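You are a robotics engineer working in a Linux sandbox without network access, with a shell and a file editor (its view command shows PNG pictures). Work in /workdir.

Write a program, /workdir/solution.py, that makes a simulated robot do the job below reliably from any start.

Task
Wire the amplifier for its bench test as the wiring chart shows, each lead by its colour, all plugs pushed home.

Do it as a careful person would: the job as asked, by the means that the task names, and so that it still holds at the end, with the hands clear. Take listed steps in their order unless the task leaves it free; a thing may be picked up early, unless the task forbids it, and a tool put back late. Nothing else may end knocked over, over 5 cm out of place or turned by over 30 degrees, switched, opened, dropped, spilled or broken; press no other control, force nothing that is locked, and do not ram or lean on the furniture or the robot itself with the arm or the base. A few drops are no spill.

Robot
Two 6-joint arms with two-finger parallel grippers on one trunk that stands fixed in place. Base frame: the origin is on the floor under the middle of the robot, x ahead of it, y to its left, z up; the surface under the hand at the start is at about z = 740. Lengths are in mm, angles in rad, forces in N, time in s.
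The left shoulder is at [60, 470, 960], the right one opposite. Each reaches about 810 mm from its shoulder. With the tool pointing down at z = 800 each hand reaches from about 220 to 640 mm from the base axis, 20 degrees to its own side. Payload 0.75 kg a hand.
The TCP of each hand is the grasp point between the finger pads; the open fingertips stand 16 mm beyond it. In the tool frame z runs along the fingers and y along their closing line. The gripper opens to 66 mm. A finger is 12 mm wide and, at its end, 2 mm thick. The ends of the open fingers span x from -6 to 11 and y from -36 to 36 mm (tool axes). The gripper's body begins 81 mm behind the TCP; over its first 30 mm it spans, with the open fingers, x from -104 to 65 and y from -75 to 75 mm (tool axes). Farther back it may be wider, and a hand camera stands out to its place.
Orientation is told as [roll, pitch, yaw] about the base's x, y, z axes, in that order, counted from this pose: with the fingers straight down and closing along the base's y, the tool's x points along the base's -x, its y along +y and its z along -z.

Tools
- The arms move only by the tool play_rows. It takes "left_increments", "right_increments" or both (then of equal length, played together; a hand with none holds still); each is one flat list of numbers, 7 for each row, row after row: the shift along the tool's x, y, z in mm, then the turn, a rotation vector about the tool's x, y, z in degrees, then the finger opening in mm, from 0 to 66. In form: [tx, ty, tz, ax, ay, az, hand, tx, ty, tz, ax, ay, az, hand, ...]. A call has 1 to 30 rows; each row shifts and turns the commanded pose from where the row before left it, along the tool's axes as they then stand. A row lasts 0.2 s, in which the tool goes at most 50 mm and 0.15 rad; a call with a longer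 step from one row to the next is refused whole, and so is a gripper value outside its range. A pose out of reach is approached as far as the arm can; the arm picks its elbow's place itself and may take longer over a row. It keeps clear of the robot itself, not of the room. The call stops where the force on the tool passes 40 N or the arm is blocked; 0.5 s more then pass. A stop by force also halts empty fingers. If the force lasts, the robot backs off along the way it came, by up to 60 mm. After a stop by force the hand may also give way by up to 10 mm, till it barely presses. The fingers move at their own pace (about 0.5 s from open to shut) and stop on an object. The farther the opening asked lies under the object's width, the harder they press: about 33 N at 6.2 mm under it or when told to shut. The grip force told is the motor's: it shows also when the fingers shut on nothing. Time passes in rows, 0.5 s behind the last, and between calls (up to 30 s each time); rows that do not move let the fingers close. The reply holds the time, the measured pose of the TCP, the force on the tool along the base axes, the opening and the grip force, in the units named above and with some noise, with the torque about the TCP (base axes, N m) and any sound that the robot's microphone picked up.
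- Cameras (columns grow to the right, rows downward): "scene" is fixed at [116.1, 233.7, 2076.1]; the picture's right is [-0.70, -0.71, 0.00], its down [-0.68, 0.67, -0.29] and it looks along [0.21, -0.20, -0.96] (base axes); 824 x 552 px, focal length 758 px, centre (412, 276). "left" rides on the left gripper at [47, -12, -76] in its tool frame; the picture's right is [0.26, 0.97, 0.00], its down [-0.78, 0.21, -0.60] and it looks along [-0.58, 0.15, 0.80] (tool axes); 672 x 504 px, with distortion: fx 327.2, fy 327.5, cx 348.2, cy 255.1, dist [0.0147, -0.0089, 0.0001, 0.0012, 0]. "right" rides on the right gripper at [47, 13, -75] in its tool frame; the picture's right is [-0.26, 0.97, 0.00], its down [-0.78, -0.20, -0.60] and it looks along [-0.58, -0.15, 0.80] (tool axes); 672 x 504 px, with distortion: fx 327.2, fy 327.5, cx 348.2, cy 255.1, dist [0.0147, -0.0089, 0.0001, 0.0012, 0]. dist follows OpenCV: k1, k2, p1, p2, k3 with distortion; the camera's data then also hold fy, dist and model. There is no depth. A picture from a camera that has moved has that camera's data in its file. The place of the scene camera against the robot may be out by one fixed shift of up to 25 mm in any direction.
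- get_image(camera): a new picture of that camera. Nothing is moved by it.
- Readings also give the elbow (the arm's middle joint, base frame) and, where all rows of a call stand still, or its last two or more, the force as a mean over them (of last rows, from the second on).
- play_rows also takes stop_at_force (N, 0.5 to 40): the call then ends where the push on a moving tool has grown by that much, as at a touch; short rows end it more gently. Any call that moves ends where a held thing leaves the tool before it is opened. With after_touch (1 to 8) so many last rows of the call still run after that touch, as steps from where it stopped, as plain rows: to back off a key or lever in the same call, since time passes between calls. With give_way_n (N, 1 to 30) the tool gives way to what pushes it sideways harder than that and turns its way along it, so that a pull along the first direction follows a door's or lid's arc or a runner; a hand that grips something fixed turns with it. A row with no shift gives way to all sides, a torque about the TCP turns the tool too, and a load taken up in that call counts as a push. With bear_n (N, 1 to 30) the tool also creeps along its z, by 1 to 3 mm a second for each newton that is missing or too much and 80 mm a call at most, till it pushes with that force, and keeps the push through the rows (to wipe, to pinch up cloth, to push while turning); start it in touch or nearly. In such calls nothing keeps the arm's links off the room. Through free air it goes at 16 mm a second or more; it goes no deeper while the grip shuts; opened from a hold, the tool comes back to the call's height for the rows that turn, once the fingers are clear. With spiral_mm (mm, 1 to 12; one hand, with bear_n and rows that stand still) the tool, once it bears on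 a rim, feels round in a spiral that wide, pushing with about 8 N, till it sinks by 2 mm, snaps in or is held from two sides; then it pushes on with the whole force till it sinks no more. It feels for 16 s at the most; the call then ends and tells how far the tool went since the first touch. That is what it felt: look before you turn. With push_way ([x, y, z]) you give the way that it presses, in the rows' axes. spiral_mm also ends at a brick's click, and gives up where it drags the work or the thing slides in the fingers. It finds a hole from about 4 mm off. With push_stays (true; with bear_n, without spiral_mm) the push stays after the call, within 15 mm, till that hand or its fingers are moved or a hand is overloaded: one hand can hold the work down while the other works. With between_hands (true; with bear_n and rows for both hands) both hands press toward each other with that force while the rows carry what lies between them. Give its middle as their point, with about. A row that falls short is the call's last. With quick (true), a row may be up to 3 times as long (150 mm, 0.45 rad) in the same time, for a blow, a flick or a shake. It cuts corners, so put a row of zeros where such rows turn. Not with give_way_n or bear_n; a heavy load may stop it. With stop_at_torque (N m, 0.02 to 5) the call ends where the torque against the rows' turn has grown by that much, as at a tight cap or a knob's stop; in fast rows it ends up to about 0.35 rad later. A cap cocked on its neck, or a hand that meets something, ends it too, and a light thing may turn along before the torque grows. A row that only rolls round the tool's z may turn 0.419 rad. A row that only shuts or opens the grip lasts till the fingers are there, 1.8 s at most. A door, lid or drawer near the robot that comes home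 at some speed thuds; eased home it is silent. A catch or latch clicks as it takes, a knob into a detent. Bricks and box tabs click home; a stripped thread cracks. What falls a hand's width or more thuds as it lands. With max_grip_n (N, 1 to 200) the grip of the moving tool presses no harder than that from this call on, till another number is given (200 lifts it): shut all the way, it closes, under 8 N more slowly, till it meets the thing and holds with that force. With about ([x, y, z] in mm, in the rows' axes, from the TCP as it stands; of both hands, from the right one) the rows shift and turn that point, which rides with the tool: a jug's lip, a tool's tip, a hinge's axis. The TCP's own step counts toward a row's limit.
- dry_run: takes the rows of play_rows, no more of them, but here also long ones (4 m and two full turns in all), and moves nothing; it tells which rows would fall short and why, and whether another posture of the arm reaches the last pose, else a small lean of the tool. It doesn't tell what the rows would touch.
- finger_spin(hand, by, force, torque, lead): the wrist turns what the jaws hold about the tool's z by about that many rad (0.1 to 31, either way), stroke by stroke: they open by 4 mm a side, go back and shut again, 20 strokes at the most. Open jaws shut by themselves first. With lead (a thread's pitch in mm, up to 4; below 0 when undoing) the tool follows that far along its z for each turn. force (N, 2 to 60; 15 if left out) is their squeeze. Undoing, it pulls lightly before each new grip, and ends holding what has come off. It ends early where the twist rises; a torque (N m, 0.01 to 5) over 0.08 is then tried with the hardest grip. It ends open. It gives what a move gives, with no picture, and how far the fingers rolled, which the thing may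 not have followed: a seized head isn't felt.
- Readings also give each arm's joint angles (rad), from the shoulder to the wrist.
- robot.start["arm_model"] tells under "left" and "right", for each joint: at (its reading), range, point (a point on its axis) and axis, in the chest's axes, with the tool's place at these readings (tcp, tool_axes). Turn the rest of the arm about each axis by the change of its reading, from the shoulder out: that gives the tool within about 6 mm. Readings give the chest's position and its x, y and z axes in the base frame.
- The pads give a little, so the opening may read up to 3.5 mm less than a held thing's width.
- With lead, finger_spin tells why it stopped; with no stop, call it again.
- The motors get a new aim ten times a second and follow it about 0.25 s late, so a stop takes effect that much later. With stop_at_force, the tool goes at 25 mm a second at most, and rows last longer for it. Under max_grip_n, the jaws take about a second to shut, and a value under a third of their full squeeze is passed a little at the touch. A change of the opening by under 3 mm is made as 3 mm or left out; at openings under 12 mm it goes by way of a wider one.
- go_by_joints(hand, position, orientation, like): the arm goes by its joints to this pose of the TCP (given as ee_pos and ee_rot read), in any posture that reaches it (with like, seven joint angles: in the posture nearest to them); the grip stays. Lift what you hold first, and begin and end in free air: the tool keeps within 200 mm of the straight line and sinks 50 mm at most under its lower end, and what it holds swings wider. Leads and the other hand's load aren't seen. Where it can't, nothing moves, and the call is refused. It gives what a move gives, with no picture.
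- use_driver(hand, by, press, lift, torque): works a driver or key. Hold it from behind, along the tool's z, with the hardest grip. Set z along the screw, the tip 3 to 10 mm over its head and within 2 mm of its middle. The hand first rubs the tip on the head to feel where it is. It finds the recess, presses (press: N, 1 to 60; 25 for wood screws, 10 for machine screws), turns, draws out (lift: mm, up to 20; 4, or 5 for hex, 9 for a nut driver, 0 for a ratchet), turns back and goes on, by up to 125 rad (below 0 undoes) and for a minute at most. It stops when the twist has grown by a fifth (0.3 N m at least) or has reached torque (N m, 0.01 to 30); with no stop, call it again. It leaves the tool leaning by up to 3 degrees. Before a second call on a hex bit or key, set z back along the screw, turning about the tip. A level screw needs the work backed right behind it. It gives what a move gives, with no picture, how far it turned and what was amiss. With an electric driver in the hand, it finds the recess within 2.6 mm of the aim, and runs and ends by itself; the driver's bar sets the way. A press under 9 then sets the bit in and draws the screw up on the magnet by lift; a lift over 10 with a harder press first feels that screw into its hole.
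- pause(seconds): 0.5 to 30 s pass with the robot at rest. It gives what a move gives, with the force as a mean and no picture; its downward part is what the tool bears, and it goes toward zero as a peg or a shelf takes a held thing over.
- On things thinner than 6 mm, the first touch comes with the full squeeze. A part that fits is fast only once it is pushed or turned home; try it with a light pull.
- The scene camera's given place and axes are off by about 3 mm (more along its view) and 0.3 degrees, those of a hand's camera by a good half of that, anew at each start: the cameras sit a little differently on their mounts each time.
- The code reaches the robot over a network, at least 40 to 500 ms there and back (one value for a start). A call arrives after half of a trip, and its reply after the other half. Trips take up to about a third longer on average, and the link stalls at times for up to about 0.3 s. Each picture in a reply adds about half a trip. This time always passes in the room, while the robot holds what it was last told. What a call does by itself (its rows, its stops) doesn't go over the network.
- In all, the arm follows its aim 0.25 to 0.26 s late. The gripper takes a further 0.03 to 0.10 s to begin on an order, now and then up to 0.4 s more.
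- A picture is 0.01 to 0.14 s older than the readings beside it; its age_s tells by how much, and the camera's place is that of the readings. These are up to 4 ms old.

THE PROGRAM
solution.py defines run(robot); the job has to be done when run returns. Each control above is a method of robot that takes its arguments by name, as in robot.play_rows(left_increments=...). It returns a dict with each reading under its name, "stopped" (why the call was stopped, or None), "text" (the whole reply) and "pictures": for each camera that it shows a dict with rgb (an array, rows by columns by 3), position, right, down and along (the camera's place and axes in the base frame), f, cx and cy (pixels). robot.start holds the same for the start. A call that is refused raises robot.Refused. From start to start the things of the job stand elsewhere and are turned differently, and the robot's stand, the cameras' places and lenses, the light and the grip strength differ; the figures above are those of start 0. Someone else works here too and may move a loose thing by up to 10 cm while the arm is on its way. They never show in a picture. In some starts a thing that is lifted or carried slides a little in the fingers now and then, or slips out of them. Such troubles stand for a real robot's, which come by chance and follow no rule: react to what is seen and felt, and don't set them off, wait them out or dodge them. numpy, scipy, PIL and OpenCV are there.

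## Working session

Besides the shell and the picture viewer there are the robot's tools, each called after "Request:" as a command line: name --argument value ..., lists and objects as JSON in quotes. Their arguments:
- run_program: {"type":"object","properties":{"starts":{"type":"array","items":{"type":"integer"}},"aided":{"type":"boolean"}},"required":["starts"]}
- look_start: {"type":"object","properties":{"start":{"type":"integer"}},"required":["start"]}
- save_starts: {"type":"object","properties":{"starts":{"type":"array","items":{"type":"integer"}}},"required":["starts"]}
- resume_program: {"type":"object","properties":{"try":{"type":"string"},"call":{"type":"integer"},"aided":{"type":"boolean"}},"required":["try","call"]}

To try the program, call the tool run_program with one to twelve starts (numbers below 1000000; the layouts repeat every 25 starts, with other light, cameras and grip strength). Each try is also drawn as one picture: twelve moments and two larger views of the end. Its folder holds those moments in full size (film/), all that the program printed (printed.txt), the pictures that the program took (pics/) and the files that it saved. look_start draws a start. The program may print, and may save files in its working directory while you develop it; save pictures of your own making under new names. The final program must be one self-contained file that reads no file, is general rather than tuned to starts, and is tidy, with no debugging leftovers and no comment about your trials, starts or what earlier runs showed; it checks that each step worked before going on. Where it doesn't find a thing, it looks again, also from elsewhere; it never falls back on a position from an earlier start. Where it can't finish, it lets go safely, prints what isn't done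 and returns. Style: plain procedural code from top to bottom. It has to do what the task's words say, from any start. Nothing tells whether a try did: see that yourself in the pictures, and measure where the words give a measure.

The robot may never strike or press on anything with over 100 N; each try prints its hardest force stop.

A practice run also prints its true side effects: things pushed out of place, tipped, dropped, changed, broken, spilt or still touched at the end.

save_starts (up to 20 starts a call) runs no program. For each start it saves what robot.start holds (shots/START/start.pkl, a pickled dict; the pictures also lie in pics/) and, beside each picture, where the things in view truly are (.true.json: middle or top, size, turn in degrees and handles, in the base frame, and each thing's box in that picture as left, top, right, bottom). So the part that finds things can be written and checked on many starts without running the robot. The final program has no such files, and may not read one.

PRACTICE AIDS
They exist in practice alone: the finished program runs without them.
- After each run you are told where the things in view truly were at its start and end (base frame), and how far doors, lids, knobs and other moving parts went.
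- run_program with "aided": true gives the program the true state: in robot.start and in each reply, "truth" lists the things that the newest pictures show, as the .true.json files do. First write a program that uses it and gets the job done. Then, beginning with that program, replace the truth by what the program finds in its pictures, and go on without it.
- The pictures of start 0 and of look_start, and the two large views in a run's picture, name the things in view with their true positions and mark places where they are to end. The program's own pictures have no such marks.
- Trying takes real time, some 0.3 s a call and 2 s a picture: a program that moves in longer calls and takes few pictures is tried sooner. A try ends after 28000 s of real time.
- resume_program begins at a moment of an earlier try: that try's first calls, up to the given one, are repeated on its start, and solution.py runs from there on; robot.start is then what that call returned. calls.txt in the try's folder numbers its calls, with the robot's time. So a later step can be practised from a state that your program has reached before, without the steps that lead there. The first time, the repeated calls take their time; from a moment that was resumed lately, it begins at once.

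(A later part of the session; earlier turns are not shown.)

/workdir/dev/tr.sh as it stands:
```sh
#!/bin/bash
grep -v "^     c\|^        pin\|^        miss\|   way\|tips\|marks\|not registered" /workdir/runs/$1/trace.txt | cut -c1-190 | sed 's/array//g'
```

View /workdir/runs/013_start12/film.png

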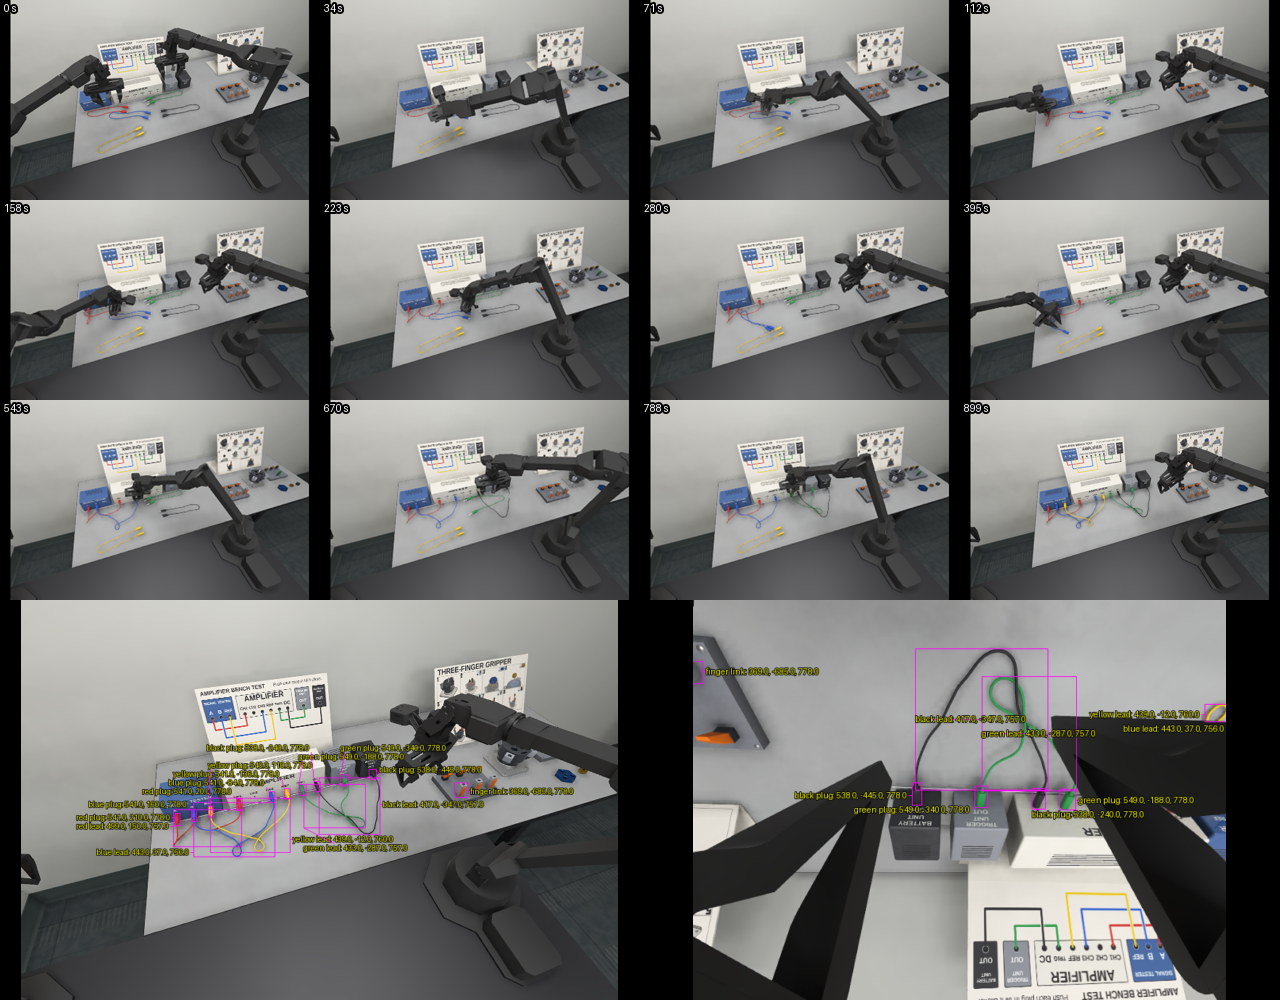

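```bash
cd /workdir && dev/tr.sh 013_start12 | grep -v "PIC.*survey" | sed -n 22,330p
```

```text
   found red [([ 518.2,  -11.8,  744.4, -115.4]), ([ 484.5,    4.3,  743.5, -114.6])]
   found blue [([ 428.3, -139.7,  743. , -126.9])]
   found yellow []
   found green [([ 539.6, -175.7,  744.7,  106.7]), ([ 503.1, -186. ,  744.8,  106.5])]
   found black []
== order ['tester A', 'CH1', 'tester B', 'CH3', 'battery OUT', 'DC', 'trigger OUT', 'TRIG', 'tester REF', 'REF']
   PIC 16 scan
   found red [([ 484.7,    4.8,  743.7, -114.9]), ([ 518.5,  -11.3,  744.5, -115.3])]
== direct red tester A inf False
== relay 4.08 ('right', {'tilt': 20, 'along': 16, 'roll': -22, 'flip': 1, 'height': 1.0, 'opening': 20.7}, ([ 390. ,   30. ,  744.5, -115.3]), 'crowd 0.00')
   PIC 17 hover red
   hover [ 0.9 -1.3  0.3 -4.3 -0.3 -0.1]
   crowding 0.00 more 0.00
   off [3.1 0.1 0.9]
   PIC 18 near red
   near [ 0.2 -0.2  0.1 -1.6  0.  -0. ] agree 0.99 [516.7 -11.7 744.7] [ 0.8 -0.6]
   off [0.2 0.5 0. ]
   off [-0.5 -1.  -0.9]
   PIC 19 scan
   found red [([ 485. ,    4.2,  743.3, -114.9]), ([ 392.1,   26.4,  742.9, -142.2])]
== direct red tester A 1.22 ('left', {'tilt': 20, 'along': 16, 'roll': 0, 'flip': 0, 'height': 1.0, 'opening': 23.7}, 'crowd 0.00')
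   PIC 20 hover red
   hover [ 2.5 -0.4  1.9 -2.3  1.4  0. ]
   crowding 0.00 more 0.00
   off [-1.  -0.5  0.3]
   PIC 21 near red
   near [-0.9 -0.2  0.5  0.4  0.8  0.1] agree 1.00 [390.3  26.1 745.9] [-1.6  1. ]
   off [-0.3 -0.1 -0.3]
   PIC 22 held tester A
   held [-0.   0.1  0.2  1.2 -0.5 -0. ] agree 0.89 first 0.89
   roll 0.0 0.44600913477475956
   PIC 23 close tester A
   held [-0.1  0.  -0.1  0.   0.1 -0.3] agree 0.76 first 0.76
   socket 0.80907834 [ 0.   0.4 -0.6]
   HOME tester A
   PIC 24 scan
   found red [([ 492.5,   27.9,  743.3, -107.9])]
== direct red CH1 inf False
== relay 8.29 ('right', {'tilt': 30, 'along': 16, 'roll': -12, 'flip': 1, 'height': 4.5, 'opening': 20.7}, ([ 390. ,   60. ,  743.3, -107.9]), 'crowd 2.95')
   PIC 25 hover red
   hover [  0.8  -2.9   2.2 -10.8  -1.5  -1. ]
   crowding 4.92 more 1.97
== direct red CH1 9.05 ('left', {'tilt': 20, 'along': 16, 'roll': 10, 'flip': 0, 'height': 1.0, 'opening': 20.7}, 'crowd 4.91')
== relay 8.75 ('left', {'tilt': 0, 'along': 16, 'roll': 12, 'flip': 0, 'height': 1.0, 'opening': 20.7}, ([ 390. ,   60. ,  744.4, -109.1]), 'crowd 4.97')
   PIC 26 hover red
   hover [ 1.2  1.2 -0.6 -2.3  1.9  0.8]
   crowding 4.91 more -0.06
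   off [2.5 0.  0.7]
   PIC 27 near red
   near [ 0.  -0.2  0.4  0.4  0.5  0.2] agree 0.99 [489.6  26.7 744.9] [-1.1  0. ]
   off [ 1.4  2.9 -1.5]
   off [ 1.5  0.9 -2.1]
   PIC 28 scan
   found red [([ 389.8,   62.8,  744.7, -131.7])]
== direct red CH1 1.46 ('left', {'tilt': 25, 'along': 16, 'roll': 0, 'flip': 0, 'height': 1.0, 'opening': 23.7}, 'crowd 0.00')
   PIC 29 hover red
   hover [ 1.7 -1.2  0.1 -4.3  1.2 -0.1]
   crowding 0.00 more 0.00
   off [0.2 0.9 0.2]
   PIC 30 near red
   near [-0.9  0.6  0.8  0.7  0.4  0.2] agree 1.00 [388.8  62.6 746. ] [-1.1  1.8]
   off [-0.9  1.1  0.5]
   PIC 31 held CH1
   held [ 0.6  0.3  0.3  0.5 -1.5  0.1] agree 0.87 first 0.87
   roll -20.0 1.1741709700070821
   PIC 32 close CH1
   held [-0.1  0.1 -0.1  0.   0.  -0.2] agree 0.91 first 0.91
   socket 0.98227453 [ 0.   0.2 -0.9]
   HOME CH1
   PIC 33 scan
   found blue [([ 427.6, -137.9,  743.6, -127.3])]
== direct blue tester B inf False
== relay 2.73 ('right', {'tilt': 10, 'along': 16, 'roll': 0, 'flip': 1, 'height': 1.0, 'opening': 23.7}, ([390. , -30. , 743.6, -97.3]), 'crowd 0.00')
   PIC 34 hover blue
   hover [ 0.2 -1.   1.7 -3.5  0.1  0. ]
   crowding 0.00 more 0.00
   off [-0.3  0.6 -0.6]
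   PIC 35 near blue
   near [ 0.3 -0.   0.9  0.3  0.1 -0. ] agree 1.00 [ 426.4 -137.6  746.2] [ 1.  -1.1]
   off [ 1.4 -0.3 -0.2]
   off [-0.4 -0.1 -0.5]
   PIC 36 scan
   found blue [([ 415.3,  -72.5,  743.8, -123. ])]
== direct blue tester B inf False
== relay 2.72 ('right', {'tilt': 10, 'along': 16, 'roll': 0, 'flip': 1, 'height': 1.0, 'opening': 23.7}, ([360. ,  -0. , 743.8, -93. ]), 'crowd 0.00')
   PIC 37 hover blue
   hover [-0.1 -1.7  2.2 -5.8 -1.3 -0.5]
   crowding 0.00 more 0.00
   off [-0.1 -0.3 -0.3]
   PIC 38 near blue
   near [ 0.1 -0.3  0.  -0.1 -0.2 -0. ] agree 0.99 [413.5 -71.4 745.5] [ 1.1 -1.7]
   off [-0.2 -0.6 -0.1]
   off [ -8.3  -2.4 -10. ]
   PIC 39 scan
   found blue []
   PIC 40 scan
   found blue []
   PIC 41 scan
   found blue [([ 356.7,  -16.5,  744.5, -130.3])]
== direct blue tester B 6.62 ('left', {'tilt': 20, 'along': 16, 'roll': 0, 'flip': 0, 'height': 1.0, 'opening': 23.7}, 'crowd 5.48')
== relay 5.01 ('right', {'tilt': 30, 'along': 8, 'roll': 32, 'flip': 1, 'height': 1.0, 'opening': 20.7}, ([ 360. ,   90. ,  744.5, -130.3]), 'crowd 0.03')
   PIC 42 hover blue
!! setback the blue plug isn't where it was
   PIC 43 scan
   found blue []
   PIC 44 scan
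   found blue []
   PIC 45 scan
   found blue [([ 356.4,  -16.8,  744.4, -130.2])]
== direct blue tester B 7.61 ('left', {'tilt': 20, 'along': 16, 'roll': 0, 'flip': 0, 'height': 1.0, 'opening': 23.7}, 'crowd 5.47')
== relay 6.56 ('right', {'tilt': -10, 'along': 8, 'roll': -32, 'flip': 0, 'height': 1.0, 'opening': 20.7}, ([ 270. ,  -30. ,  744.4, -100.2]), 'crowd 0.64')
   PIC 46 hover blue
   hover [ 1.  -1.1  1.5  2.8  2.4 -1.4]
   crowding 4.78 more 4.13
== direct blue tester B 7.65 ('left', {'tilt': 25, 'along': 16, 'roll': 0, 'flip': 0, 'height': 1.0, 'opening': 23.7}, 'crowd 5.50')
== relay 8.26 ('left', {'tilt': 0, 'along': 8, 'roll': 12, 'flip': 0, 'height': 1.0, 'opening': 20.7}, ([ 390. ,  120. ,  746.6, -131.5]), 'crowd 4.55')
   PIC 47 hover blue
   hover [ 1.1  1.9 -1.8 -4.9 -0.8  1.5]
   crowding 4.51 more -0.04
   off [0.2 0.6 0.5]
   PIC 48 near blue
   near [ 0.1 -0.4  0.8  0.6  0.2  0.2] agree 0.77 [355.3 -18.7 745.6] [-1.  -0.8]
   off [-0.3 -1.3 -0.9]
   off [ 1.1 -0.7 -1. ]
   PIC 49 scan
   found blue [([ 351.1,  176.1,  743.9, -160.8]), ([ 386.3,  123. ,  743.7, -128.2])]
== direct blue tester B 0.71 ('left', {'tilt': 20, 'along': 16, 'roll': 0, 'flip': 0, 'height': 1.0, 'opening': 23.7}, 'crowd 0.00')
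   PIC 50 hover blue
   hover [ 3.6  0.8  1.   3.7  1.9 -0.7]
   crowding 0.00 more 0.00
   off [ 0.   0.4 -0.1]
   PIC 51 near blue
   near [-1.2 -0.4  1.   0.8  1.2  0.1] agree 0.99 [349.  174.7 746.8] [-2.9  0.7]
   off [-0.6 -0.7 -0.5]
   PIC 52 held tester B
   held [ 1.   0.2  0.1 -2.3 -1.  -0.5] agree 0.92 first 0.92
   roll 0.0 0.5801625860233435
   PIC 53 close tester B
   held [-0.1  0.   0.  -0.  -0.   0. ] agree 0.82 first 0.82
   socket 0.86355346 [ 0.   0.3 -0.5]
   HOME tester B
   PIC 54 scan
   found blue [([ 371.4,  123.8,  744. , -132.3])]
== direct blue CH3 inf False
== relay 4.57 ('left', {'tilt': 30, 'along': 16, 'roll': 0, 'flip': 0, 'height': 1.0, 'opening': 23.7}, ([ 330. , -120. ,  744. ,  -72.3]), 'crowd 0.00')
   PIC 55 hover blue
   hover [ 2.4 -0.9  1.3 -4.5  1.4  0.1]
   crowding 0.00 more 0.00
   off [-0.  -0.8  0. ]
   PIC 56 near blue
   near [-0.7 -0.1  0.3  1.5  0.6  0.2] agree 1.00 [369.3 123.3 746.2] [-1.   0.8]
   off [ 1.1 -1.3 -0. ]
   off [ 0.8 -1.5 -0.4]
   PIC 57 scan
   found blue [([ 325.1, -114.7,  744.5,  -94.2])]
== direct blue CH3 1.53 ('right', {'tilt': 20, 'along': 16, 'roll': 0, 'flip': 0, 'height': 1.0, 'opening': 23.7}, 'crowd 0.00')
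   PIC 58 hover blue
   hover [-0.2 -0.5  2.3 -3.2  0.6 -0.2]
   crowding 0.00 more 0.00
   off [2.  0.7 2.4]
   PIC 59 near blue
   near [-0.4 -0.1  0.2 -1.3  1.1 -0.3] agree 0.99 [ 324.5 -114.   747.5] [-1.4  0.3]
   off [-0.2  1.2 -0.2]
   PIC 60 held CH3
   held [ 0.3  0.1 -0.4  0.3  0.   0.2] agree 0.79 first 0.79
   roll 10.0 0.7164993896453977
   PIC 61 close CH3
   held [ 0.   0.1 -0.1 -0.  -0.1 -0.2] agree 0.80 first 0.80
   socket 0.9881912 [ 0.   0.3 -0.9]
   FAILED CH3
   PIC 62 held CH3
   held [-0.1 -0.2  0.  -1.5 -1.5 -0.1] agree 0.87 first 0.87
   roll 10.0 0.8030050547716374
   PIC 63 close CH3
   held [-0.1  0.   0.   0.  -0.   0. ] agree 0.87 first 0.87
   socket 0.9872596 [ 0.   0.5 -1.1]
   FAILED CH3
!! setback the blue plug doesn't go into CH3
   off [-0.6  0.3  1.1]
   PIC 64 scan
   found blue [([ 331.2, -108.8,  744.8, -102.8])]
== direct blue CH3 4.03 ('right', {'tilt': 15, 'along': 24, 'roll': 0, 'flip': 0, 'height': 1.0, 'opening': 23.7}, 'crowd 0.00')
== relay 3.56 ('right', {'tilt': -10, 'along': 16, 'roll': 0, 'flip': 1, 'height': 1.0, 'opening': 23.7}, ([ 390. , -150. ,  744.8,  -72.8]), 'crowd 0.00')
   PIC 65 hover blue
   hover [ 1.3 -1.   1.7 -6.9  4.8  2.6]
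   crowding 0.00 more 0.00
   off [-0.4 -0.3 -1.1]
   PIC 66 near blue
   near [ 0.1 -0.3  0.2  1.2  2.7  0.4] agree 1.00 [ 328.6 -109.8  748.7] [-7.6 -0.6]
   off [0.3 0.3 1. ]
   off [0.1 0.9 0.8]
   PIC 67 scan
   found blue [([ 390.6, -145.5,  744.1,  -80. ])]
== direct blue CH3 1.11 ('right', {'tilt': 20, 'along': 16, 'roll': 0, 'flip': 0, 'height': 1.0, 'opening': 23.7}, 'crowd 0.00')
   PIC 68 hover blue
   hover [ 1.  -1.1  2.4 -0.8 -0.3 -0.9]
   crowding 0.00 more 0.00
   off [-0.7 -0.7 -1.6]
   PIC 69 near blue
   near [-0.6  0.4  0.4  0.   0.6  0.1] agree 0.99 [ 389.9 -146.1  747. ] [-1.5  5.4]
   off [-0.4 -0.  -0. ]
   PIC 70 held CH3
   held [ 0.5 -0.2 -0.4 -3.2 -0.7 -0.4] agree 0.83 first 0.83
   roll 10.0 0.745975238476664
   PIC 71 close CH3
   held [-0.2  0.  -0.8 -3.  -1.9 -0. ] agree 0.93 first 0.66
   socket 0.98358977 [ 0.   0.3 -0.9]
   HOME CH3
   PIC 72 scan
   found black []
   PIC 73 scan
   found black [([ 375.2, -231.6,  744.8,   86.3]), ([ 413. , -233.9,  744.8,   86.2])]
== direct black battery OUT 0.86 ('right', {'tilt': 20, 'along': 16, 'roll': 0, 'flip': 0, 'height': 1.0, 'opening': 23.54}, 'crowd 0.00')
   PIC 74 hover black
   hover [0.5 1.2 1.2 3.9 0.9 0.1]
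   crowding 0.00 more 0.00
   off [-1.3  1.3 -2.2]
   PIC 75 near black
   near [ 0.2 -0.1 -0.2 -3.1  0.4 -0.2] agree 0.99 [ 411.8 -233.1  746. ] [-1.3 -3.8]
   off [-0.9 -0.5 -1.6]
   PIC 76 held battery OUT
   held [ 0.1 -0.1  1.1  2.9 -0.6 -0.4] agree 0.80 first 0.80
   roll -10.0 0.6402156787550022
   PIC 77 close battery OUT
   held [-0.4  0.  -0.2 -0.  -0.1 -0.1] agree 0.65 first 0.65
   socket 0.7136986 [ 0.   0.2 -0.2]
   HOME battery OUT
   PIC 78 scan
   found black []
   PIC 79 scan
   found black [([ 374.4, -234.8,  744.7,   73.6])]
== direct black DC 1.04 ('right', {'tilt': 20, 'along': 16, 'roll': 0, 'flip': 0, 'height': 1.0, 'opening': 23.54}, 'crowd 0.00')
   PIC 80 hover black
   hover [ 0.8  1.3  1.  -0.4  0.8  0.1]
   crowding 0.00 more 0.00
   off [ 0.4  0.  -1.3]
   PIC 81 near black
   near [-0.1  0.2  0.  -2.7 -0.2 -0.1] agree 0.99 [ 373.1 -233.7  745.9] [-0.7 -3.6]
   off [ 0.6  0.3 -0.3]
   PIC 82 held DC
   held [0.7 0.1 0.6 3.4 0.2 0.2] agree 0.76 first 0.76
   roll -10.0 0.4577354589029639
   PIC 83 close DC
   held [-0.1 -0.  -0.1 -0.   0.   0. ] agree 0.76 first 0.76
   socket 0.9715428 [ 0.   0.4 -0.5]
   HOME DC
   PIC 84 scan
   found green [([ 502.8, -185.3,  744.5,  106.1]), ([ 538.7, -174.5,  745. ,  105.9])]
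== direct green trigger OUT inf False
== relay 2.36 ('right', {'tilt': -10, 'along': 16, 'roll': -12, 'flip': 0, 'height': 1.0, 'opening': 22.64}, ([ 420. , -180. ,  744.5,  106.1]), 'crowd 0.00')
   PIC 85 hover green
   hover [ 1.5  1.1  1.2  5.2 -0.9  0.3]
   crowding 0.00 more 0.00
   off [-0.2  0.6  1.2]
   PIC 86 near green
   near [ 0.2  0.2 -0.6  2.1  1.6 -0.6] agree 0.95 [ 500.9 -184.   745.3] [-0.9  4. ]
   off [ 0.6  0.3 -0.3]
   off [ 0.7 -0.2 -0.9]
   PIC 87 scan
   found green [([ 421. , -180.5,  744.6,  107.6]), ([ 538.5, -174.2,  745.5,  103.9])]
== direct green trigger OUT 0.68 ('right', {'tilt': 20, 'along': 16, 'roll': 0, 'flip': 0, 'height': 1.0, 'opening': 25.64}, 'crowd 0.00')
   PIC 88 hover green
   hover [ 0.5  1.3  2.4  3.6  1.5 -0.2]
   crowding 0.00 more 0.00
   off [0.5 2.3 1.4]
   PIC 89 near green
   near [-0.6  0.   0.1 -0.4  0.6 -0.2] agree 0.98 [ 419.5 -181.1  747.6] [-2.2 -0.8]
   off [ 0.2  0.4 -0.2]
   PIC 90 held trigger OUT
   held [ 1.2  0.1 -0.2  1.2 -0.4  0. ] agree 0.77 first 0.77
   roll -10.0 0.442683770181675
   PIC 91 close trigger OUT
   held [-0.1 -0.  -0.  -0.  -0.   0. ] agree 0.80 first 0.80
   socket 0.92754567 [ 0.   0.4 -0.3]
   HOME trigger OUT
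   PIC 92 scan
   found green [([ 520.5, -205.1,  744.4,   77.9])]
== direct green TRIG inf False
== relay 2.81 ('right', {'tilt': 0, 'along': 16, 'roll': -22, 'flip': 0, 'height': 1.0, 'opening': 22.64}, ([ 420. , -180. ,  744.4,   77.9]), 'crowd 0.00')
   PIC 93 hover green
   hover [ 1.1  1.7  1.   4.1  1.4 -0.5]
   crowding 0.00 more 0.00
   off [2.1 1.3 1. ]
   PIC 94 near green
   near [-0.1  0.3  0.4  0.3 -0.2 -0.1] agree 1.00 [ 518.5 -203.7  746.1] [-1.5  0.4]
   off [-0.5 -0.2  0.1]
   off [-1.2 -0.4 -0.6]
   PIC 95 scan
   found green [([ 421.9, -181.2,  743.6,   97.4])]
== direct green TRIG 0.71 ('right', {'tilt': 20, 'along': 16, 'roll': 0, 'flip': 0, 'height': 1.0, 'opening': 25.64}, 'crowd 0.00')
   PIC 96 hover green
   hover [ 0.3  1.4  2.7  3.2  1.5 -0.3]
   crowding 0.00 more 0.00
   off [-0.3  2.7  1. ]
   PIC 97 near green
   near [-0.4  0.2  0.7 -0.7  1.1 -0.2] agree 0.99 [ 420.1 -181.6  747.6] [-1.9 -1.4]
   off [0.4 0.3 0.4]
   PIC 98 held TRIG
   held [ 1.   0.1  0.1 -0.4 -0.4 -0. ] agree 0.80 first 0.80
   roll 0.0 0.4862203347128765
   PIC 99 close TRIG
   held [-0.4  0.1 -0.2 -0.  -0.1 -0.3] agree 0.76 first 0.76
   socket 0.9687624 [ 0.   0.5 -0.5]
   HOME TRIG
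   PIC 100 scan
   found yellow [([299.6, -64.4, 742.7, -79.8]), ([337.5, -57.7, 744. , -82.7])]
== direct yellow tester REF 1.09 ('left', {'tilt': 20, 'along': 16, 'roll': 0, 'flip': 0, 'height': 1.0, 'opening': 23.7}, 'crowd 0.00')
   PIC 101 hover yellow
   hover [-0.4 -1.4  3.1 -6.6 -0.8 -0.7]
```

```bash
cd /workdir && cat > dev/pins.py <<'E'
import re,sys,glob
for run in sys.argv[1:]:
 for d in sorted(glob.glob(f'runs/{run}*')):
  print('#####',d);s='';snap=False;F=0
  for l in open(d+'/trace.txt'):
    if 'PIC' in l and 'close' in l: s=l.strip()+': '
    if l.startswith(('   HOME','   FAILED','!!')) and s: print(s,l.split()[0]);s='   ' if 'FAILED' in l else ''
    if l.startswith('     c'):
        snap='snap' in l;F=sum(float(x)**2 for x in re.search(r'F \[(.*?)\]',l)[1].split(','))**.5
    m=re.match(r'\s+pin \[(.*?)\] \[(.*?)\] (\S+)',l)
    if m and s:
        p=[float(x) for x in m[1].split()];s+=f"{p[0]:.1f}({p[1]:.1f},{p[2]:.1f})"+('' if m[3]=='None' else f'F{float(m[3]):.0f}')+(f'*SNAP[{F:.0f}N]' if snap else '')+' '
E
python3 dev/pins.py 013
```

```text
##### runs/013_start12
PIC 23 close tester A: -10.4(-0.5,0.6) -7.6(-0.1,0.1) -4.0(-0.0,1.0) -1.7(-1.2,0.9) 0.9(-0.0,0.7)F2 2.6(0.0,0.3)F2 4.1(0.2,0.2)F2 4.2(0.1,0.2)F2 6.7(0.0,0.3)F6 8.0(-0.2,0.0)F6 8.5(-0.5,-0.5)F6 8.9(-0.3,-1.0)F9 9.3(-0.3,-1.3)F12 10.1(-0.3,-1.9)F16 12.2(-0.2,-1.3)F19 14.9(-0.3,0.6)F19 17.0(-0.1,0.1)F19*SNAP[34N] 17.0(0.1,0.1)F2  HOME
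PIC 32 close CH1: -11.0(-0.5,-0.6) -7.6(-0.5,-0.6) -3.6(-0.6,-0.6) -1.4(0.2,0.0) 2.2(0.5,0.3)F2 4.1(0.3,-0.2)F2 5.3(0.0,-0.5)F2 6.8(0.2,-0.5)F2 7.4(0.3,-0.5)F2 8.9(-0.3,-0.6)F6 9.2(-0.4,-0.6)F6 9.7(-0.1,-0.9)F9 10.6(-0.3,-1.2)F12 14.0(0.2,-0.6)F16*SNAP[16N] 14.2(0.4,-0.5)F2  HOME
PIC 53 close tester B: -10.1(-1.3,-0.7) -6.1(-0.4,-1.7) -3.4(-0.1,-0.5) -1.4(0.3,-0.0) 1.8(0.4,0.4)F2 4.1(-0.0,0.1)F2 4.9(-0.1,0.3)F2 8.3(-0.4,0.1)F6 9.3(-0.5,-0.0)F6 9.8(-0.6,-0.1)F9 13.9(-0.9,0.2)F12*SNAP[18N] 14.0(-0.6,0.3)F2  HOME
PIC 61 close CH3: -10.7(-0.6,-1.0) -7.6(0.5,-1.6) -4.5(0.2,-0.7) -1.5(-0.3,-0.6) 0.9(-0.3,0.1)F2 2.5(0.5,0.2)F2 5.7(0.5,-0.0)F2 7.7(0.5,-0.3)F2 8.0(0.7,-0.7)F2 8.2(0.6,-0.8)F6 8.6(0.7,-0.9)F9 8.8(0.8,-1.0)F12 9.1(0.8,-1.1)F16 9.0(0.5,-0.9)F2  FAILED
PIC 63 close CH3: -11.4(1.5,1.1) -7.8(0.8,-0.4) -4.7(1.1,-0.1) -1.8(0.3,-0.7) 2.0(-0.1,0.0)F2 4.1(0.2,-0.2)F2 4.4(0.3,-0.3)F2 7.1(0.1,0.1)F6 8.6(0.4,-0.2)F6 9.0(0.5,-0.6)F6 9.4(0.0,-0.8)F9 10.2(0.4,-1.2)F12 11.5(0.5,-1.4)F16 10.7(-0.2,-0.8)F2  FAILED
    !!
PIC 71 close CH3: -11.2(1.1,0.0) -6.7(0.6,-0.0) -3.4(0.6,0.5) -1.2(-0.5,0.4) 1.9(0.0,0.2)F2 3.6(0.0,-0.2)F2 4.0(-0.1,-0.2)F2 7.2(-0.0,-0.2)F6 8.2(0.2,-0.2)F6 8.6(0.2,-0.4)F9 8.8(0.1,-0.4)F12 9.6(0.1,-0.4)F16 13.5(-0.1,0.7)F19*SNAP[17N] 13.6(-0.1,0.7)F2  HOME
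PIC 77 close battery OUT: -9.9(0.1,-0.2) -6.6(-0.5,0.0) -3.8(-0.6,-0.5) -1.1(-0.0,-0.5) 1.0(0.3,-0.4)F2 1.9(0.4,-0.8)F2 2.5(0.5,-1.3)F6 3.3(0.3,-2.9)F9 3.5(0.3,-2.8)F12 4.2(0.5,-2.4)F16 6.1(0.6,-1.1)F19 11.7(0.7,2.8)F19*SNAP[18N] 12.2(0.5,1.9)F2  HOME
PIC 83 close DC: -10.7(0.3,-0.2) -6.8(0.1,0.8) -4.3(0.3,0.1) -2.4(-0.5,0.7) -0.4(-0.0,0.4)F2 0.7(0.2,0.3)F2 1.7(0.3,0.2)F6 3.6(0.2,0.3)F9 4.0(0.2,0.2)F9 4.5(0.2,0.2)F12 8.1(0.2,0.3)F16*SNAP[22N] 8.3(0.1,0.3)F2  HOME
PIC 91 close trigger OUT: -10.7(1.8,-0.3) -7.6(1.6,0.2) -4.2(1.9,0.1) -2.5(1.2,-0.2) 0.6(-0.5,1.3)F2 2.4(0.0,0.0)F2 4.3(0.0,-0.2)F2 6.2(-0.0,0.1)F2 8.0(0.2,-0.0)F2 9.4(0.4,-0.1)F2 10.1(0.3,-0.3)F2 11.1(0.3,-0.5)F6 16.0(0.4,0.2)F9 16.8(0.7,0.1)F9 18.9(0.6,0.1)F12 19.3(0.7,-0.0)F12 22.5(0.7,0.6)F16 27.1(0.3,-0.2)F16 30.2(0.4,1.0)F16*SNAP[31N] 30.1(0.5,0.9)F2  HOME
PIC 99 close TRIG: -9.5(-0.9,-1.3) -6.8(-0.7,-0.7) -3.5(-0.1,-0.2) -1.4(0.0,-0.1) 1.4(-0.3,-0.5)F2 2.2(-0.1,-0.7)F2 5.4(-0.1,-0.2)F6 8.3(-0.1,-0.0)F6 10.1(0.1,0.3)F6 11.0(0.1,0.1)F6 15.9(0.2,0.8)F9 17.3(0.3,0.8)F9 17.8(0.5,0.7)F9 18.3(0.5,0.2)F12 20.1(0.6,0.5)F16 25.4(0.2,0.3)F16 28.2(0.4,1.7)F16 30.0(0.4,1.7)F16*SNAP[27N] 29.9(0.3,1.7)F2  HOME
PIC 104 close tester REF: -10.4(-1.4,-0.7) -6.4(0.4,-0.9) -3.9(0.0,-0.2) -1.6(0.4,-1.1) 0.9(0.6,0.6)F2 1.3(0.6,0.1)F2 3.0(0.0,-0.5)F6 3.6(0.2,-0.4)F6 4.8(0.1,-0.3)F9 6.9(0.1,-0.5)F9 7.5(-0.1,-0.6)F9 8.0(-0.2,-0.5)F12 8.9(-0.2,-0.5)F16 9.3(-0.1,-0.5)F19 12.3(-0.1,0.4)F22*SNAP[22N] 13.0(0.1,1.0)F2  HOME
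PIC 109 close REF: -11.1(-1.2,0.2) -7.4(-0.8,-0.9) -5.0(-0.3,-1.5) -1.6(-0.5,-0.7) 1.2(-0.6,0.5)F2 2.7(0.2,0.2)F2 3.3(0.2,0.1)F2 4.5(0.1,-0.2)F6 6.7(-0.1,0.0)F6 7.5(0.1,0.0)F6 8.1(0.0,0.1)F9 8.8(-0.1,0.0)F12 9.4(0.1,-0.2)F16 10.3(0.2,-0.3)F19 14.3(-0.2,1.6)F22*SNAP[30N] 14.3(-0.0,1.6)F2  HOME
##### runs/013_start20
PIC 20 close tester A: -10.8(-0.2,-0.8) -7.0(0.4,-0.7) -3.9(-0.7,0.3) -2.2(-0.3,0.3) 1.1(0.8,1.6)F2 2.8(0.1,0.0)F2 3.3(0.0,0.0)F2 4.8(-0.2,-0.1)F6 5.5(-0.2,-0.1)F6 8.6(-0.1,-0.2)F9 10.2(-0.6,-0.3)F9 10.5(-0.6,-0.3)F9 13.3(-0.3,-0.2)F12 15.0(-0.4,-0.4)F12*SNAP[23N] 15.0(-0.2,-0.5)F2  HOME
PIC 28 close CH1: -10.1(0.0,-0.7) -7.0(-0.6,0.1) -3.3(-0.5,-0.5) -1.3(-0.8,-0.9) 2.0(0.6,0.5)F2 4.0(-0.3,0.0)F2 4.8(-0.1,-0.1)F2 7.0(-0.3,0.1)F6 8.6(-0.3,0.1)F6 9.4(-0.5,-0.3)F6 9.9(-0.7,-0.2)F9 10.2(-0.8,-0.2)F12 14.5(-0.5,0.1)F16*SNAP[21N] 14.8(-0.3,0.0)F2  HOME
PIC 33 close battery OUT: -11.3(0.5,-0.6) -7.0(0.2,-0.3) -4.1(0.4,0.4) -1.8(0.2,0.3) 0.2(0.0,0.5)F2 2.0(0.1,0.3)F2 3.2(0.4,0.1)F2 4.0(0.4,0.1)F6 4.7(0.2,0.2)F9 8.9(0.2,0.1)F12*SNAP[18N] 8.9(0.1,0.0)F2  HOME
PIC 38 close DC: -10.7(-1.2,-0.4) -7.3(-1.1,0.4) -4.7(-0.5,0.1) -1.6(-0.2,-0.0) 0.8(-0.6,0.3)F2 1.5(-0.3,0.2)F2 2.7(-0.4,0.2)F6 4.1(-0.6,0.3)F6 5.5(-0.3,0.2)F6 5.9(-0.3,0.2)F6 8.4(-0.5,0.1)F9*SNAP[20N] 8.8(-0.4,0.1)F2  HOME
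PIC 43 close trigger OUT: -11.4(-0.6,-0.4) -7.0(-0.8,0.3) -4.0(-0.4,-0.2) -1.5(-0.7,-0.1) 1.9(-0.7,0.3)F2 5.0(-0.4,0.1)F2 8.8(-0.4,-0.2)F2 10.3(-0.5,-0.4)F2 10.7(-0.5,-0.5)F2 11.7(-0.1,-0.3)F6 16.6(-0.6,0.1)F9 17.1(-0.5,-0.2)F9 18.4(-0.4,0.1)F12 19.4(-0.4,-0.3)F12 24.0(-0.3,0.3)F16 27.7(-0.3,-0.5)F16 29.8(-0.5,-0.3)F16*SNAP[28N] 29.8(-0.5,-0.4)F2  HOME
PIC 49 close TRIG: -11.3(-1.0,-0.1) -7.6(-1.4,-1.2) -4.8(-0.6,-0.6) -1.3(-0.7,-0.5) 1.5(-1.2,0.2)F2 4.4(-0.4,0.0)F2 7.0(-0.3,0.1)F2 9.4(-0.2,-0.1)F2 10.7(-0.1,-0.1)F2 11.4(-0.1,-0.3)F2 15.7(-0.4,-0.1)F6 17.5(-0.5,-0.2)F6 18.0(-0.4,-0.4)F6 18.9(-0.5,-0.5)F9 19.4(-0.1,-0.5)F12 24.9(-0.2,0.4)F16 29.9(-0.3,-0.3)F16*SNAP[20N] 29.8(-0.2,-0.2)F2  HOME
PIC 54 close tester B: -10.8(-0.7,-0.3) -7.2(-0.3,-0.1) -4.0(-0.1,-0.4) -1.2(-1.0,-1.4) 2.5(0.1,-0.1)F2 3.9(0.1,-0.2)F2 4.7(-0.0,-0.3)F2 7.4(0.2,0.0)F6 8.4(0.2,-0.2)F6 8.8(-0.0,-0.3)F9 10.4(-0.3,-0.2)F12 12.6(-0.1,-0.1)F12 14.6(-0.2,-0.2)F12*SNAP[26N] 14.5(-0.0,-0.2)F2  HOME
PIC 59 close CH3: -10.6(0.6,-0.9) -6.9(0.2,-0.7) -4.4(-0.0,-0.0) -1.3(0.0,-0.2) 1.8(0.4,0.7)F2 3.6(-0.2,-0.1)F2 4.2(-0.4,-0.3)F2 5.3(-0.3,-0.4)F6 8.5(-0.5,-0.3)F9 9.7(-0.6,-0.3)F9 10.5(-0.9,-0.3)F12 11.0(-0.8,-0.4)F16 14.8(-0.8,-0.3)F19*SNAP[21N] 14.9(-0.5,-0.1)F2  HOME
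PIC 64 close tester REF: -11.3(0.0,-0.5) -7.6(-0.3,-0.2) -4.0(-0.6,0.3) -2.0(0.2,0.5) 1.2(0.8,0.7)F2 2.6(-0.1,-0.7)F2 4.0(-0.2,-0.6)F2 4.6(-0.2,-0.6)F2 6.2(-0.1,-0.3)F6 7.6(-0.3,-0.5)F6 8.7(-0.1,-0.5)F6 9.6(-0.3,-0.5)F9 10.3(-0.4,-0.7)F12 13.5(-0.6,-0.4)F16*SNAP[20N] 14.0(-0.3,-0.5)F2  HOME
PIC 72 close REF: -10.9(0.1,-0.6) -5.9(-0.0,-0.0) -4.3(0.3,-1.0) -1.5(0.3,0.3) 2.0(0.0,0.3)F2 3.7(0.3,-0.1)F2 4.7(0.3,-0.0)F2 6.4(0.1,0.3)F6 8.3(0.2,0.2)F6 8.8(0.2,0.1)F6 9.0(0.0,-0.1)F9 9.9(0.1,-0.1)F12 14.4(0.1,-0.1)F16*SNAP[15N] 14.3(0.2,0.0)F2  HOME
##### runs/013_start3
PIC 20 close tester A: -10.2(-0.8,0.2) -6.7(0.0,-0.5) -4.4(-0.3,-0.5) -1.0(0.4,-1.2) 2.4(0.6,0.1)F2 4.6(-0.1,-0.6)F2 5.9(-0.1,-0.7)F2 8.2(0.0,-0.7)F2 9.2(0.1,-0.7)F2 10.7(0.1,-0.8)F6 10.9(0.0,-0.9)F6 11.4(-0.2,-1.0)F9 15.1(-0.0,-0.8)F12*SNAP[20N] 15.2(-0.1,-0.9)F2  HOME
PIC 29 close CH1: -9.9(-0.4,0.2) -6.7(-0.2,0.4) -3.8(0.0,0.7) -1.6(0.1,-0.3) 1.3(0.9,0.6)F2 3.3(0.1,-0.4)F2 4.4(0.4,-0.4)F2 7.2(0.1,-0.3)F6 9.0(0.2,-0.7)F6 9.5(0.0,-0.7)F6 9.9(0.1,-0.7)F9 12.1(-0.0,-0.6)F12 14.5(-0.1,-0.4)F12*SNAP[27N] 14.6(-0.3,-0.6)F2  HOME
PIC 36 close tester B: -10.3(-1.0,-0.5) -7.1(0.6,0.2) -3.5(0.5,0.5) -1.4(0.1,0.1) 1.5(0.9,0.6)F2 3.5(0.1,0.1)F2 4.3(0.4,-0.1)F2 7.2(0.2,0.1)F6 8.6(0.2,0.0)F6 9.0(0.1,-0.2)F6 10.0(0.0,-0.1)F9 13.6(0.2,0.1)F12*SNAP[18N] 13.9(0.1,0.1)F2  HOME
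PIC 41 close CH3: -10.9(-0.4,-1.0) -6.3(-0.8,-0.1) -3.3(-0.7,-0.3) -0.9(-0.8,-0.2) 2.6(0.4,0.3)F2 4.5(0.1,0.2)F2 7.0(0.2,0.4)F2 8.0(0.2,0.1)F2 9.4(0.3,-0.3)F6 9.7(0.3,-0.8)F6 9.4(0.4,-0.4)F2  FAILED
PIC 43 close CH3: -10.9(0.5,-0.5) -8.0(-0.0,0.4) -4.1(-0.0,0.8) -1.9(0.2,0.1) 1.2(0.0,1.0)F2 3.6(-0.1,-0.3)F2 4.7(-0.1,-0.3)F2 7.7(-0.3,-0.1)F6 9.0(-0.1,0.0)F6 9.1(-0.1,0.0)F6 10.1(-0.2,-0.3)F9 12.3(-0.1,-0.2)F12 14.6(0.0,-0.2)F12*SNAP[33N] 14.6(-0.1,-0.3)F2  HOME
PIC 48 close trigger OUT: -10.7(-0.3,-0.7) -8.0(-0.1,-0.4) -5.1(-1.2,-0.2) -1.3(-0.4,-0.1) 1.9(-0.6,0.0)F2 5.1(-0.4,-0.5)F2 8.7(-0.4,-0.4)F2 10.0(-0.2,-0.7)F2 10.5(-0.1,-0.8)F2 11.6(0.1,-1.0)F6 14.8(0.1,-0.3)F9 17.0(0.1,-0.1)F9 17.9(0.1,-0.3)F9 18.7(0.1,-0.4)F12 22.8(0.2,0.8)F16 29.7(0.2,0.2)F16*SNAP[6N] 29.7(0.4,1.2)F2  HOME
PIC 56 close TRIG: -10.7(-0.3,-0.7) -7.8(0.0,-0.6) -4.7(-0.7,0.5) -1.6(0.4,-0.2) 2.2(-0.8,0.3)F2 5.3(-0.6,-0.2)F2 7.4(-0.3,-0.2)F2 9.8(-0.5,-0.5)F2 11.1(-0.5,-0.5)F2 11.7(-0.5,-0.5)F2 13.7(-0.2,-0.7)F6 15.9(-0.4,-0.4)F6 17.4(-0.3,-0.6)F6 17.5(-0.3,-0.6)F6 18.0(-0.3,-0.4)F9 18.8(-0.4,-0.6)F12 23.6(-0.3,0.4)F16 26.8(-0.3,-0.3)F16 30.2(-0.4,-0.1)F16*SNAP[28N] 30.3(-0.3,-0.1)F2  HOME
PIC 61 close battery OUT: -10.5(0.1,-0.1) -6.8(0.1,-0.1) -4.3(0.1,-1.0) -2.4(-0.1,-0.6) -0.2(-0.0,0.5)F2 0.6(0.1,0.3)F2 2.2(-0.1,0.4)F6 2.7(-0.2,0.3)F6 4.3(-0.1,0.2)F9 5.0(0.2,-0.3)F9 7.8(-0.2,0.2)F12*SNAP[21N] 8.0(-0.3,0.1)F2  HOME
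PIC 66 close DC: -11.5(0.5,-0.5) -7.5(0.2,-0.2) -3.9(0.6,0.7) -1.4(-0.9,0.0) 0.9(-0.1,0.1)F2 2.6(0.2,0.1)F2 3.6(0.3,0.1)F2 4.6(0.4,-0.0)F6 5.2(0.1,-0.2)F9 7.9(0.1,0.1)F12*SNAP[21N] 8.2(0.2,0.1)F2  HOME
PIC 71 close tester REF: -11.3(-0.8,-0.1) -7.3(-0.2,-0.0) -4.1(0.2,0.0) -0.6(-0.0,0.0) 2.4(0.6,-0.2)F2 4.2(-0.0,-0.8)F2 4.7(-0.1,-0.8)F2 6.7(0.2,-0.5)F6 9.1(-0.0,-0.9)F6 9.7(-0.0,-0.9)F6 10.9(-0.4,-1.0)F9 14.6(-0.3,-1.0)F9*SNAP[24N] 14.8(-0.3,-0.9)F2  HOME
PIC 79 close REF: -10.5(-0.0,-0.1) -7.0(0.0,0.2) -4.6(-0.1,-0.8) -1.8(-0.2,-0.9) 1.2(-0.6,0.3)F2 2.7(0.1,-0.2)F2 4.5(0.2,-0.3)F2 6.7(0.1,-0.3)F2 6.8(-0.1,-0.3)F2 8.5(0.2,-0.1)F6 9.0(0.3,-0.1)F6 9.5(0.4,-0.4)F9 10.1(0.2,-0.5)F12 13.7(-0.3,0.0)F16*SNAP[22N] 14.0(-0.2,-0.1)F2  HOME
```

```bash
cd /workdir && awk '/PIC 41 close/,/FAILED/' runs/013_start3/trace.txt | grep -v "pin " | cut -c1-200; awk '/PIC 61 close/,/FAILED/' runs/013_start12/trace.txt | grep -v "pin \|miss" | cut -c1-200;  awk '/PIC 71 close/,/HOME/' runs/013_start12/trace.txt | grep -v "pin \|miss" | cut -c1-200
```

```text
   PIC 41 close CH3
   held [-0.  -0.   0.   0.   0.  -0.2] agree 0.82 first 0.82
   socket 0.9743361 [ 0.  -0.3 -0.2]
     c141 l t=224 [508.8 -30.3 786.9] q [-84 117  87  -2  43 -92] lag [  1  -5 -22   4   4  -1] F [-12.3, 12.8, 2.7] gap 11.9  
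        miss [ 0.8 -2.4  2.   2.7  1.2 -1.2] [ 2  2 -2 -2  2  2] sag [ -2.3 -27.   -9.3   4.5   0.7  -4.8] fr [ 3.  23.5 13.9  2.8  2.5  4.3]
     c142 l t=225 [513.4 -30.2 787.8] q [-84 118  85  -2  44 -91] lag [  1  -6 -19   3   5  -3] F [-12.6, 13.3, 3.7] gap 11.9  
        miss [-0.2 -2.3  4.   1.4  1.4 -2.6] [ 2  2 -2 -2  2  2] sag [ -2.3 -27.4  -8.4   4.7   0.8  -5.2] fr [ 3.  23.1 13.6  2.8  2.6  4.2]
     c143 l t=226 [516.4 -30.2 787.6] q [-83 119  83  -3  45 -90] lag [  0  -7 -17   9   4 -11] F [-12.3, 12.9, 2.4] gap 11.9  
        miss [-1.1 -2.8  4.7  7.3  0.6 -9.6] [ 2  2 -2 -2  2  2] sag [ -2.5 -27.8  -7.3   5.6   0.9  -6.5] fr [ 3.  22.7 13.2  2.4  2.6  3.8]
     c144 l t=227 [518.8 -30.3 787.8] q [-83 119  82  -3  45 -89] lag [  0  -8 -16   5   4  -4] F [-13.0, 12.5, 3.8] gap 11.9  
        miss [-0.  -2.7  4.9  1.6  0.5 -1.4] [ 2  2 -2 -1  2  1] sag [ -2.5 -28.2  -6.2   5.6   1.   -6.5] fr [ 3.  22.3 12.9  2.4  2.6  3.8]
     c145 l t=228 [522.3 -29.  787.8] q [-82 120  80  -3  47 -89] lag [  5 -11  -9   6 -10  -4] F [-15.0, 13.0, 3.2] gap 11.9  
        miss [ -2.4  -4.3  11.5   0.8 -11.6  -1.6] [ 2  2 -2 -2  2  2] sag [ -2.5 -28.2  -6.2   5.6   1.   -6.5] fr [ 3.  22.3 12.9  2.4  2.6  3.8]
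     c146 l t=229 [524.2 -29.5 788. ] q [-82 121  78  -4  49 -89] lag [  6  -8 -14  11  -9  -3] F [-20.5, 18.3, 4.2] gap 11.9  
        miss [ -0.9  -1.4   6.4   5.  -10.5  -0.2] [ 2  2 -2 -2  2  2] sag [ -2.5 -28.2  -6.2   5.6   1.   -6.5] fr [ 3.  22.3 12.9  2.4  2.6  3.8]
     c147 l t=230 [526.7 -29.4 788.1] q [-82 122  76  -4  50 -89] lag [  6  -8 -15   3  -5   1] F [-17.0, 14.9, 3.8] gap 11.9  
        miss [-0.6 -1.5  5.6 -2.2 -6.9  3.6] [ 2  2 -2 -1  2  2] sag [ -2.5 -28.2  -6.2   5.6   1.   -6.5] fr [ 3.  22.3 12.9  2.4  2.6  3.8]
     c148 l t=231 [527.8 -29.5 787.9] q [-82 122  75  -4  51 -89] lag [  8  -6 -18   2  -8   4] F [-18.9, 17.5, 5.3] gap 11.9  
        miss [ 1.3  0.4  2.8 -4.1 -9.7  6.6] [ 2  2 -2 -2  2  2] sag [ -2.5 -28.2  -6.2   5.6   1.   -6.5] fr [ 3.  22.3 12.9  2.4  2.6  3.8]
     c149 l t=232 [529.2 -29.5 787.7] q [-81 123  74  -4  52 -88] lag [ 16 -10 -15  12 -18  -5] F [-20.1, 15.0, 5.7] gap 11.9  
        miss [ -0.2  -2.    6.7   2.9 -12.2  -1.9] [ 2  2 -2 -2 -2  2] sag [ -2.5 -28.2  -6.2   5.6   1.   -6.5] fr [ 3.  22.3 12.9  2.4  2.6  3.8]
     c150 l t=233 [529.5 -29.8 787.3] q [-81 123  73  -4  52 -88] lag [ 18  -8 -22   8 -13   2] F [-27.6, 21.8, 8.1] gap 11.9  
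        miss [ 2.1  0.3 -0.1 -1.4 -6.3  4.2] [ 2  2 -2 -2 -2  2] sag [ -2.5 -28.2  -6.2   5.6   1.   -6.5] fr [ 3.  22.3 12.9  2.4  2.6  3.8]
     c151 l t=234 [529.1 -29.5 787.3] q [-82 123  75  -4  50 -88] lag [  7 -50   2  -1  -2   1] F [17.5, -20.5, -6.1] gap 11.9  
        miss [ 1.6  1.1 -3.7 -6.5  1.7  3.7] [ 2 -2  2 -1 -2  2] sag [ -2.5 -28.2  -6.2   5.6   1.   -6.5] fr [ 3.  22.3 12.9  2.4  2.6  3.8]
   FAILED CH3
   PIC 61 close CH3
   held [ 0.   0.1 -0.1 -0.  -0.1 -0.2] agree 0.80 first 0.80
   socket 0.9881912 [ 0.   0.3 -0.9]
     c239 r t=441 [518.  -89.6 787.4] q [ 74 103 105 -19  72  91] lag [ -3  -1 -24   6   8 -10] F [-9.9, -8.3, 2.8] gap 11.9  
     c240 r t=442 [521.1 -88.4 787. ] q [ 74 104 102 -18  73  90] lag [ -5  -5 -20   4   5 -11] F [-11.8, -10.0, 2.5] gap 11.9  
     c241 r t=443 [524.1 -89.  787.8] q [ 73 104 101 -18  74  89] lag [ -5  -3 -24   6   8 -11] F [-11.7, -10.5, 2.1] gap 11.9  
     c242 r t=444 [527.1 -89.5 787.8] q [ 73 105 100 -17  74  89] lag [ -4  -3 -22   5   7 -10] F [-12.0, -9.4, 3.1] gap 11.9  
     c243 r t=445 [529.6 -89.7 788.5] q [ 73 105  99 -17  75  87] lag [ -7  -5 -20  -2   1  -4] F [-13.8, -9.1, 2.3] gap 11.9  
     c244 r t=446 [531.2 -88.9 788.9] q [ 72 106  97 -16  76  87] lag [-10  -6 -17  -1  -6  -8] F [-14.3, -10.9, 2.7] gap 11.9  
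     c245 r t=447 [534.4 -89.  788.6] q [ 72 107  96 -16  76  86] lag [ -7  -7 -16  -6  -8   1] F [-15.1, -11.0, 2.8] gap 11.9  
     c246 r t=448 [536.5 -88.9 788.5] q [ 72 107  94 -15  77  85] lag [ -7  -7 -16 -10 -12  -3] F [-18.8, -13.1, 4.8] gap 11.9  
     c247 r t=449 [536.8 -88.7 788.2] q [ 71 108  94 -14  77  85] lag [-10  -3 -25 -15  -8  -3] F [-22.7, -15.8, 5.1] gap 11.9  
     c248 r t=450 [537.  -88.7 788. ] q [ 71 108  94 -15  78  85] lag [-17  -4 -28 -16 -10  -1] F [-20.0, -9.9, 5.4] gap 11.9  
     c249 r t=451 [537.4 -88.4 787.8] q [ 72 108  94 -15  77  86] lag [-25  -5 -32 -17  -8 -12] F [-14.9, -1.7, 7.0] gap 11.9  
     c250 r t=452 [537.6 -88.5 787.7] q [ 72 108  94 -15  77  85] lag [-31  -6 -34 -23 -12  -8] F [-29.6, -12.6, 6.1] gap 11.9  
     c251 r t=453 [537.9 -88.4 787.6] q [ 72 108  94 -15  77  85] lag [-38  -9 -33 -27 -18 -11] F [-32.3, -13.7, 3.3] gap 11.9  
     c252 r t=454 [537.6 -88.9 787.7] q [ 72 108  95 -15  76  85] lag [ -9 -40  -6  -6   3  -9] F [10.8, 13.1, -2.7] gap 11.9  
   FAILED CH3
   PIC 71 close CH3
   held [-0.2  0.  -0.8 -3.  -1.9 -0. ] agree 0.93 first 0.66
   socket 0.98358977 [ 0.   0.3 -0.9]
     c309 r t=541 [518.1 -88.2 788.9] q [ 73 103 103 -15  74  86] lag [ -6  -3 -23   3   8  -6] F [-12.1, -9.7, 2.3] gap 11.9  
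     c310 r t=542 [522.8 -88.8 789. ] q [ 72 104 100 -13  76  84] lag [ -4  -3 -24  -1  13  -2] F [-11.5, -9.3, 2.1] gap 11.9  
     c311 r t=543 [526.3 -88.9 789.9] q [ 72 106  97 -11  79  82] lag [ -3  -8 -11  -4  -5   2] F [-12.3, -10.4, 2.2] gap 11.9  
     c312 r t=544 [528.4 -89.9 789.7] q [ 72 106  96 -11  79  81] lag [ -3  -3 -22  -1   7   0] F [-11.9, -10.7, 2.1] gap 11.9  
     c313 r t=545 [531.5 -89.3 789.5] q [ 71 107  94 -11  80  81] lag [ -8  -9 -13  -3  -3  -3] F [-10.5, -7.3, 1.8] gap 11.9  
     c314 r t=546 [533.3 -89.1 789.2] q [ 71 108  93 -11  81  81] lag [-10  -8 -17  -1  -3  -9] F [-16.7, -12.5, 3.3] gap 11.9  
     c315 r t=547 [533.6 -89.2 789.2] q [ 71 108  93 -11  81  81] lag [-11  -2 -29   0   6 -10] F [-18.1, -12.0, 3.7] gap 11.9  
     c316 r t=548 [536.8 -89.4 789.2] q [ 71 109  91 -11  81  80] lag [-14 -10 -18 -10  -1   2] F [-5.9, -0.8, 2.6] gap 11.9  
     c317 r t=549 [537.8 -89.1 789.2] q [ 71 109  90 -11  82  80] lag [-17  -5 -27  -6   2  -8] F [-21.4, -13.6, 4.2] gap 11.9  
     c318 r t=550 [538.2 -89.1 789.1] q [ 70 109  90 -10  83  80] lag [-24  -7 -28 -15  -5  -3] F [-23.5, -13.6, 4.5] gap 11.9  
     c319 r t=551 [538.4 -89.3 789.1] q [ 70 109  90 -10  82  79] lag [-31  -6 -35 -15  -4  -2] F [-23.3, -9.5, 2.0] gap 11.9  
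     c320 r t=552 [539.2 -89.4 789.1] q [ 70 109  89 -10  82  79] lag [-37  -8 -35 -24  -7   1] F [-18.5, -2.9, 3.8] gap 11.9  
     c321 r t=553 [543.  -89.8 789.7] q [ 70 110  89 -11  82  79] lag [-41 -10 -37 -20   1  -4] F [-16.4, -1.9, 0.5] gap 11.9 snap 
     c322 r t=554 [543.1 -89.8 789.8] q [ 70 110  89 -10  81  79] lag [ -7   0 -31  -3  13  -1] F [-4.5, -1.4, 3.5] gap 11.9  
   HOME CH3
```

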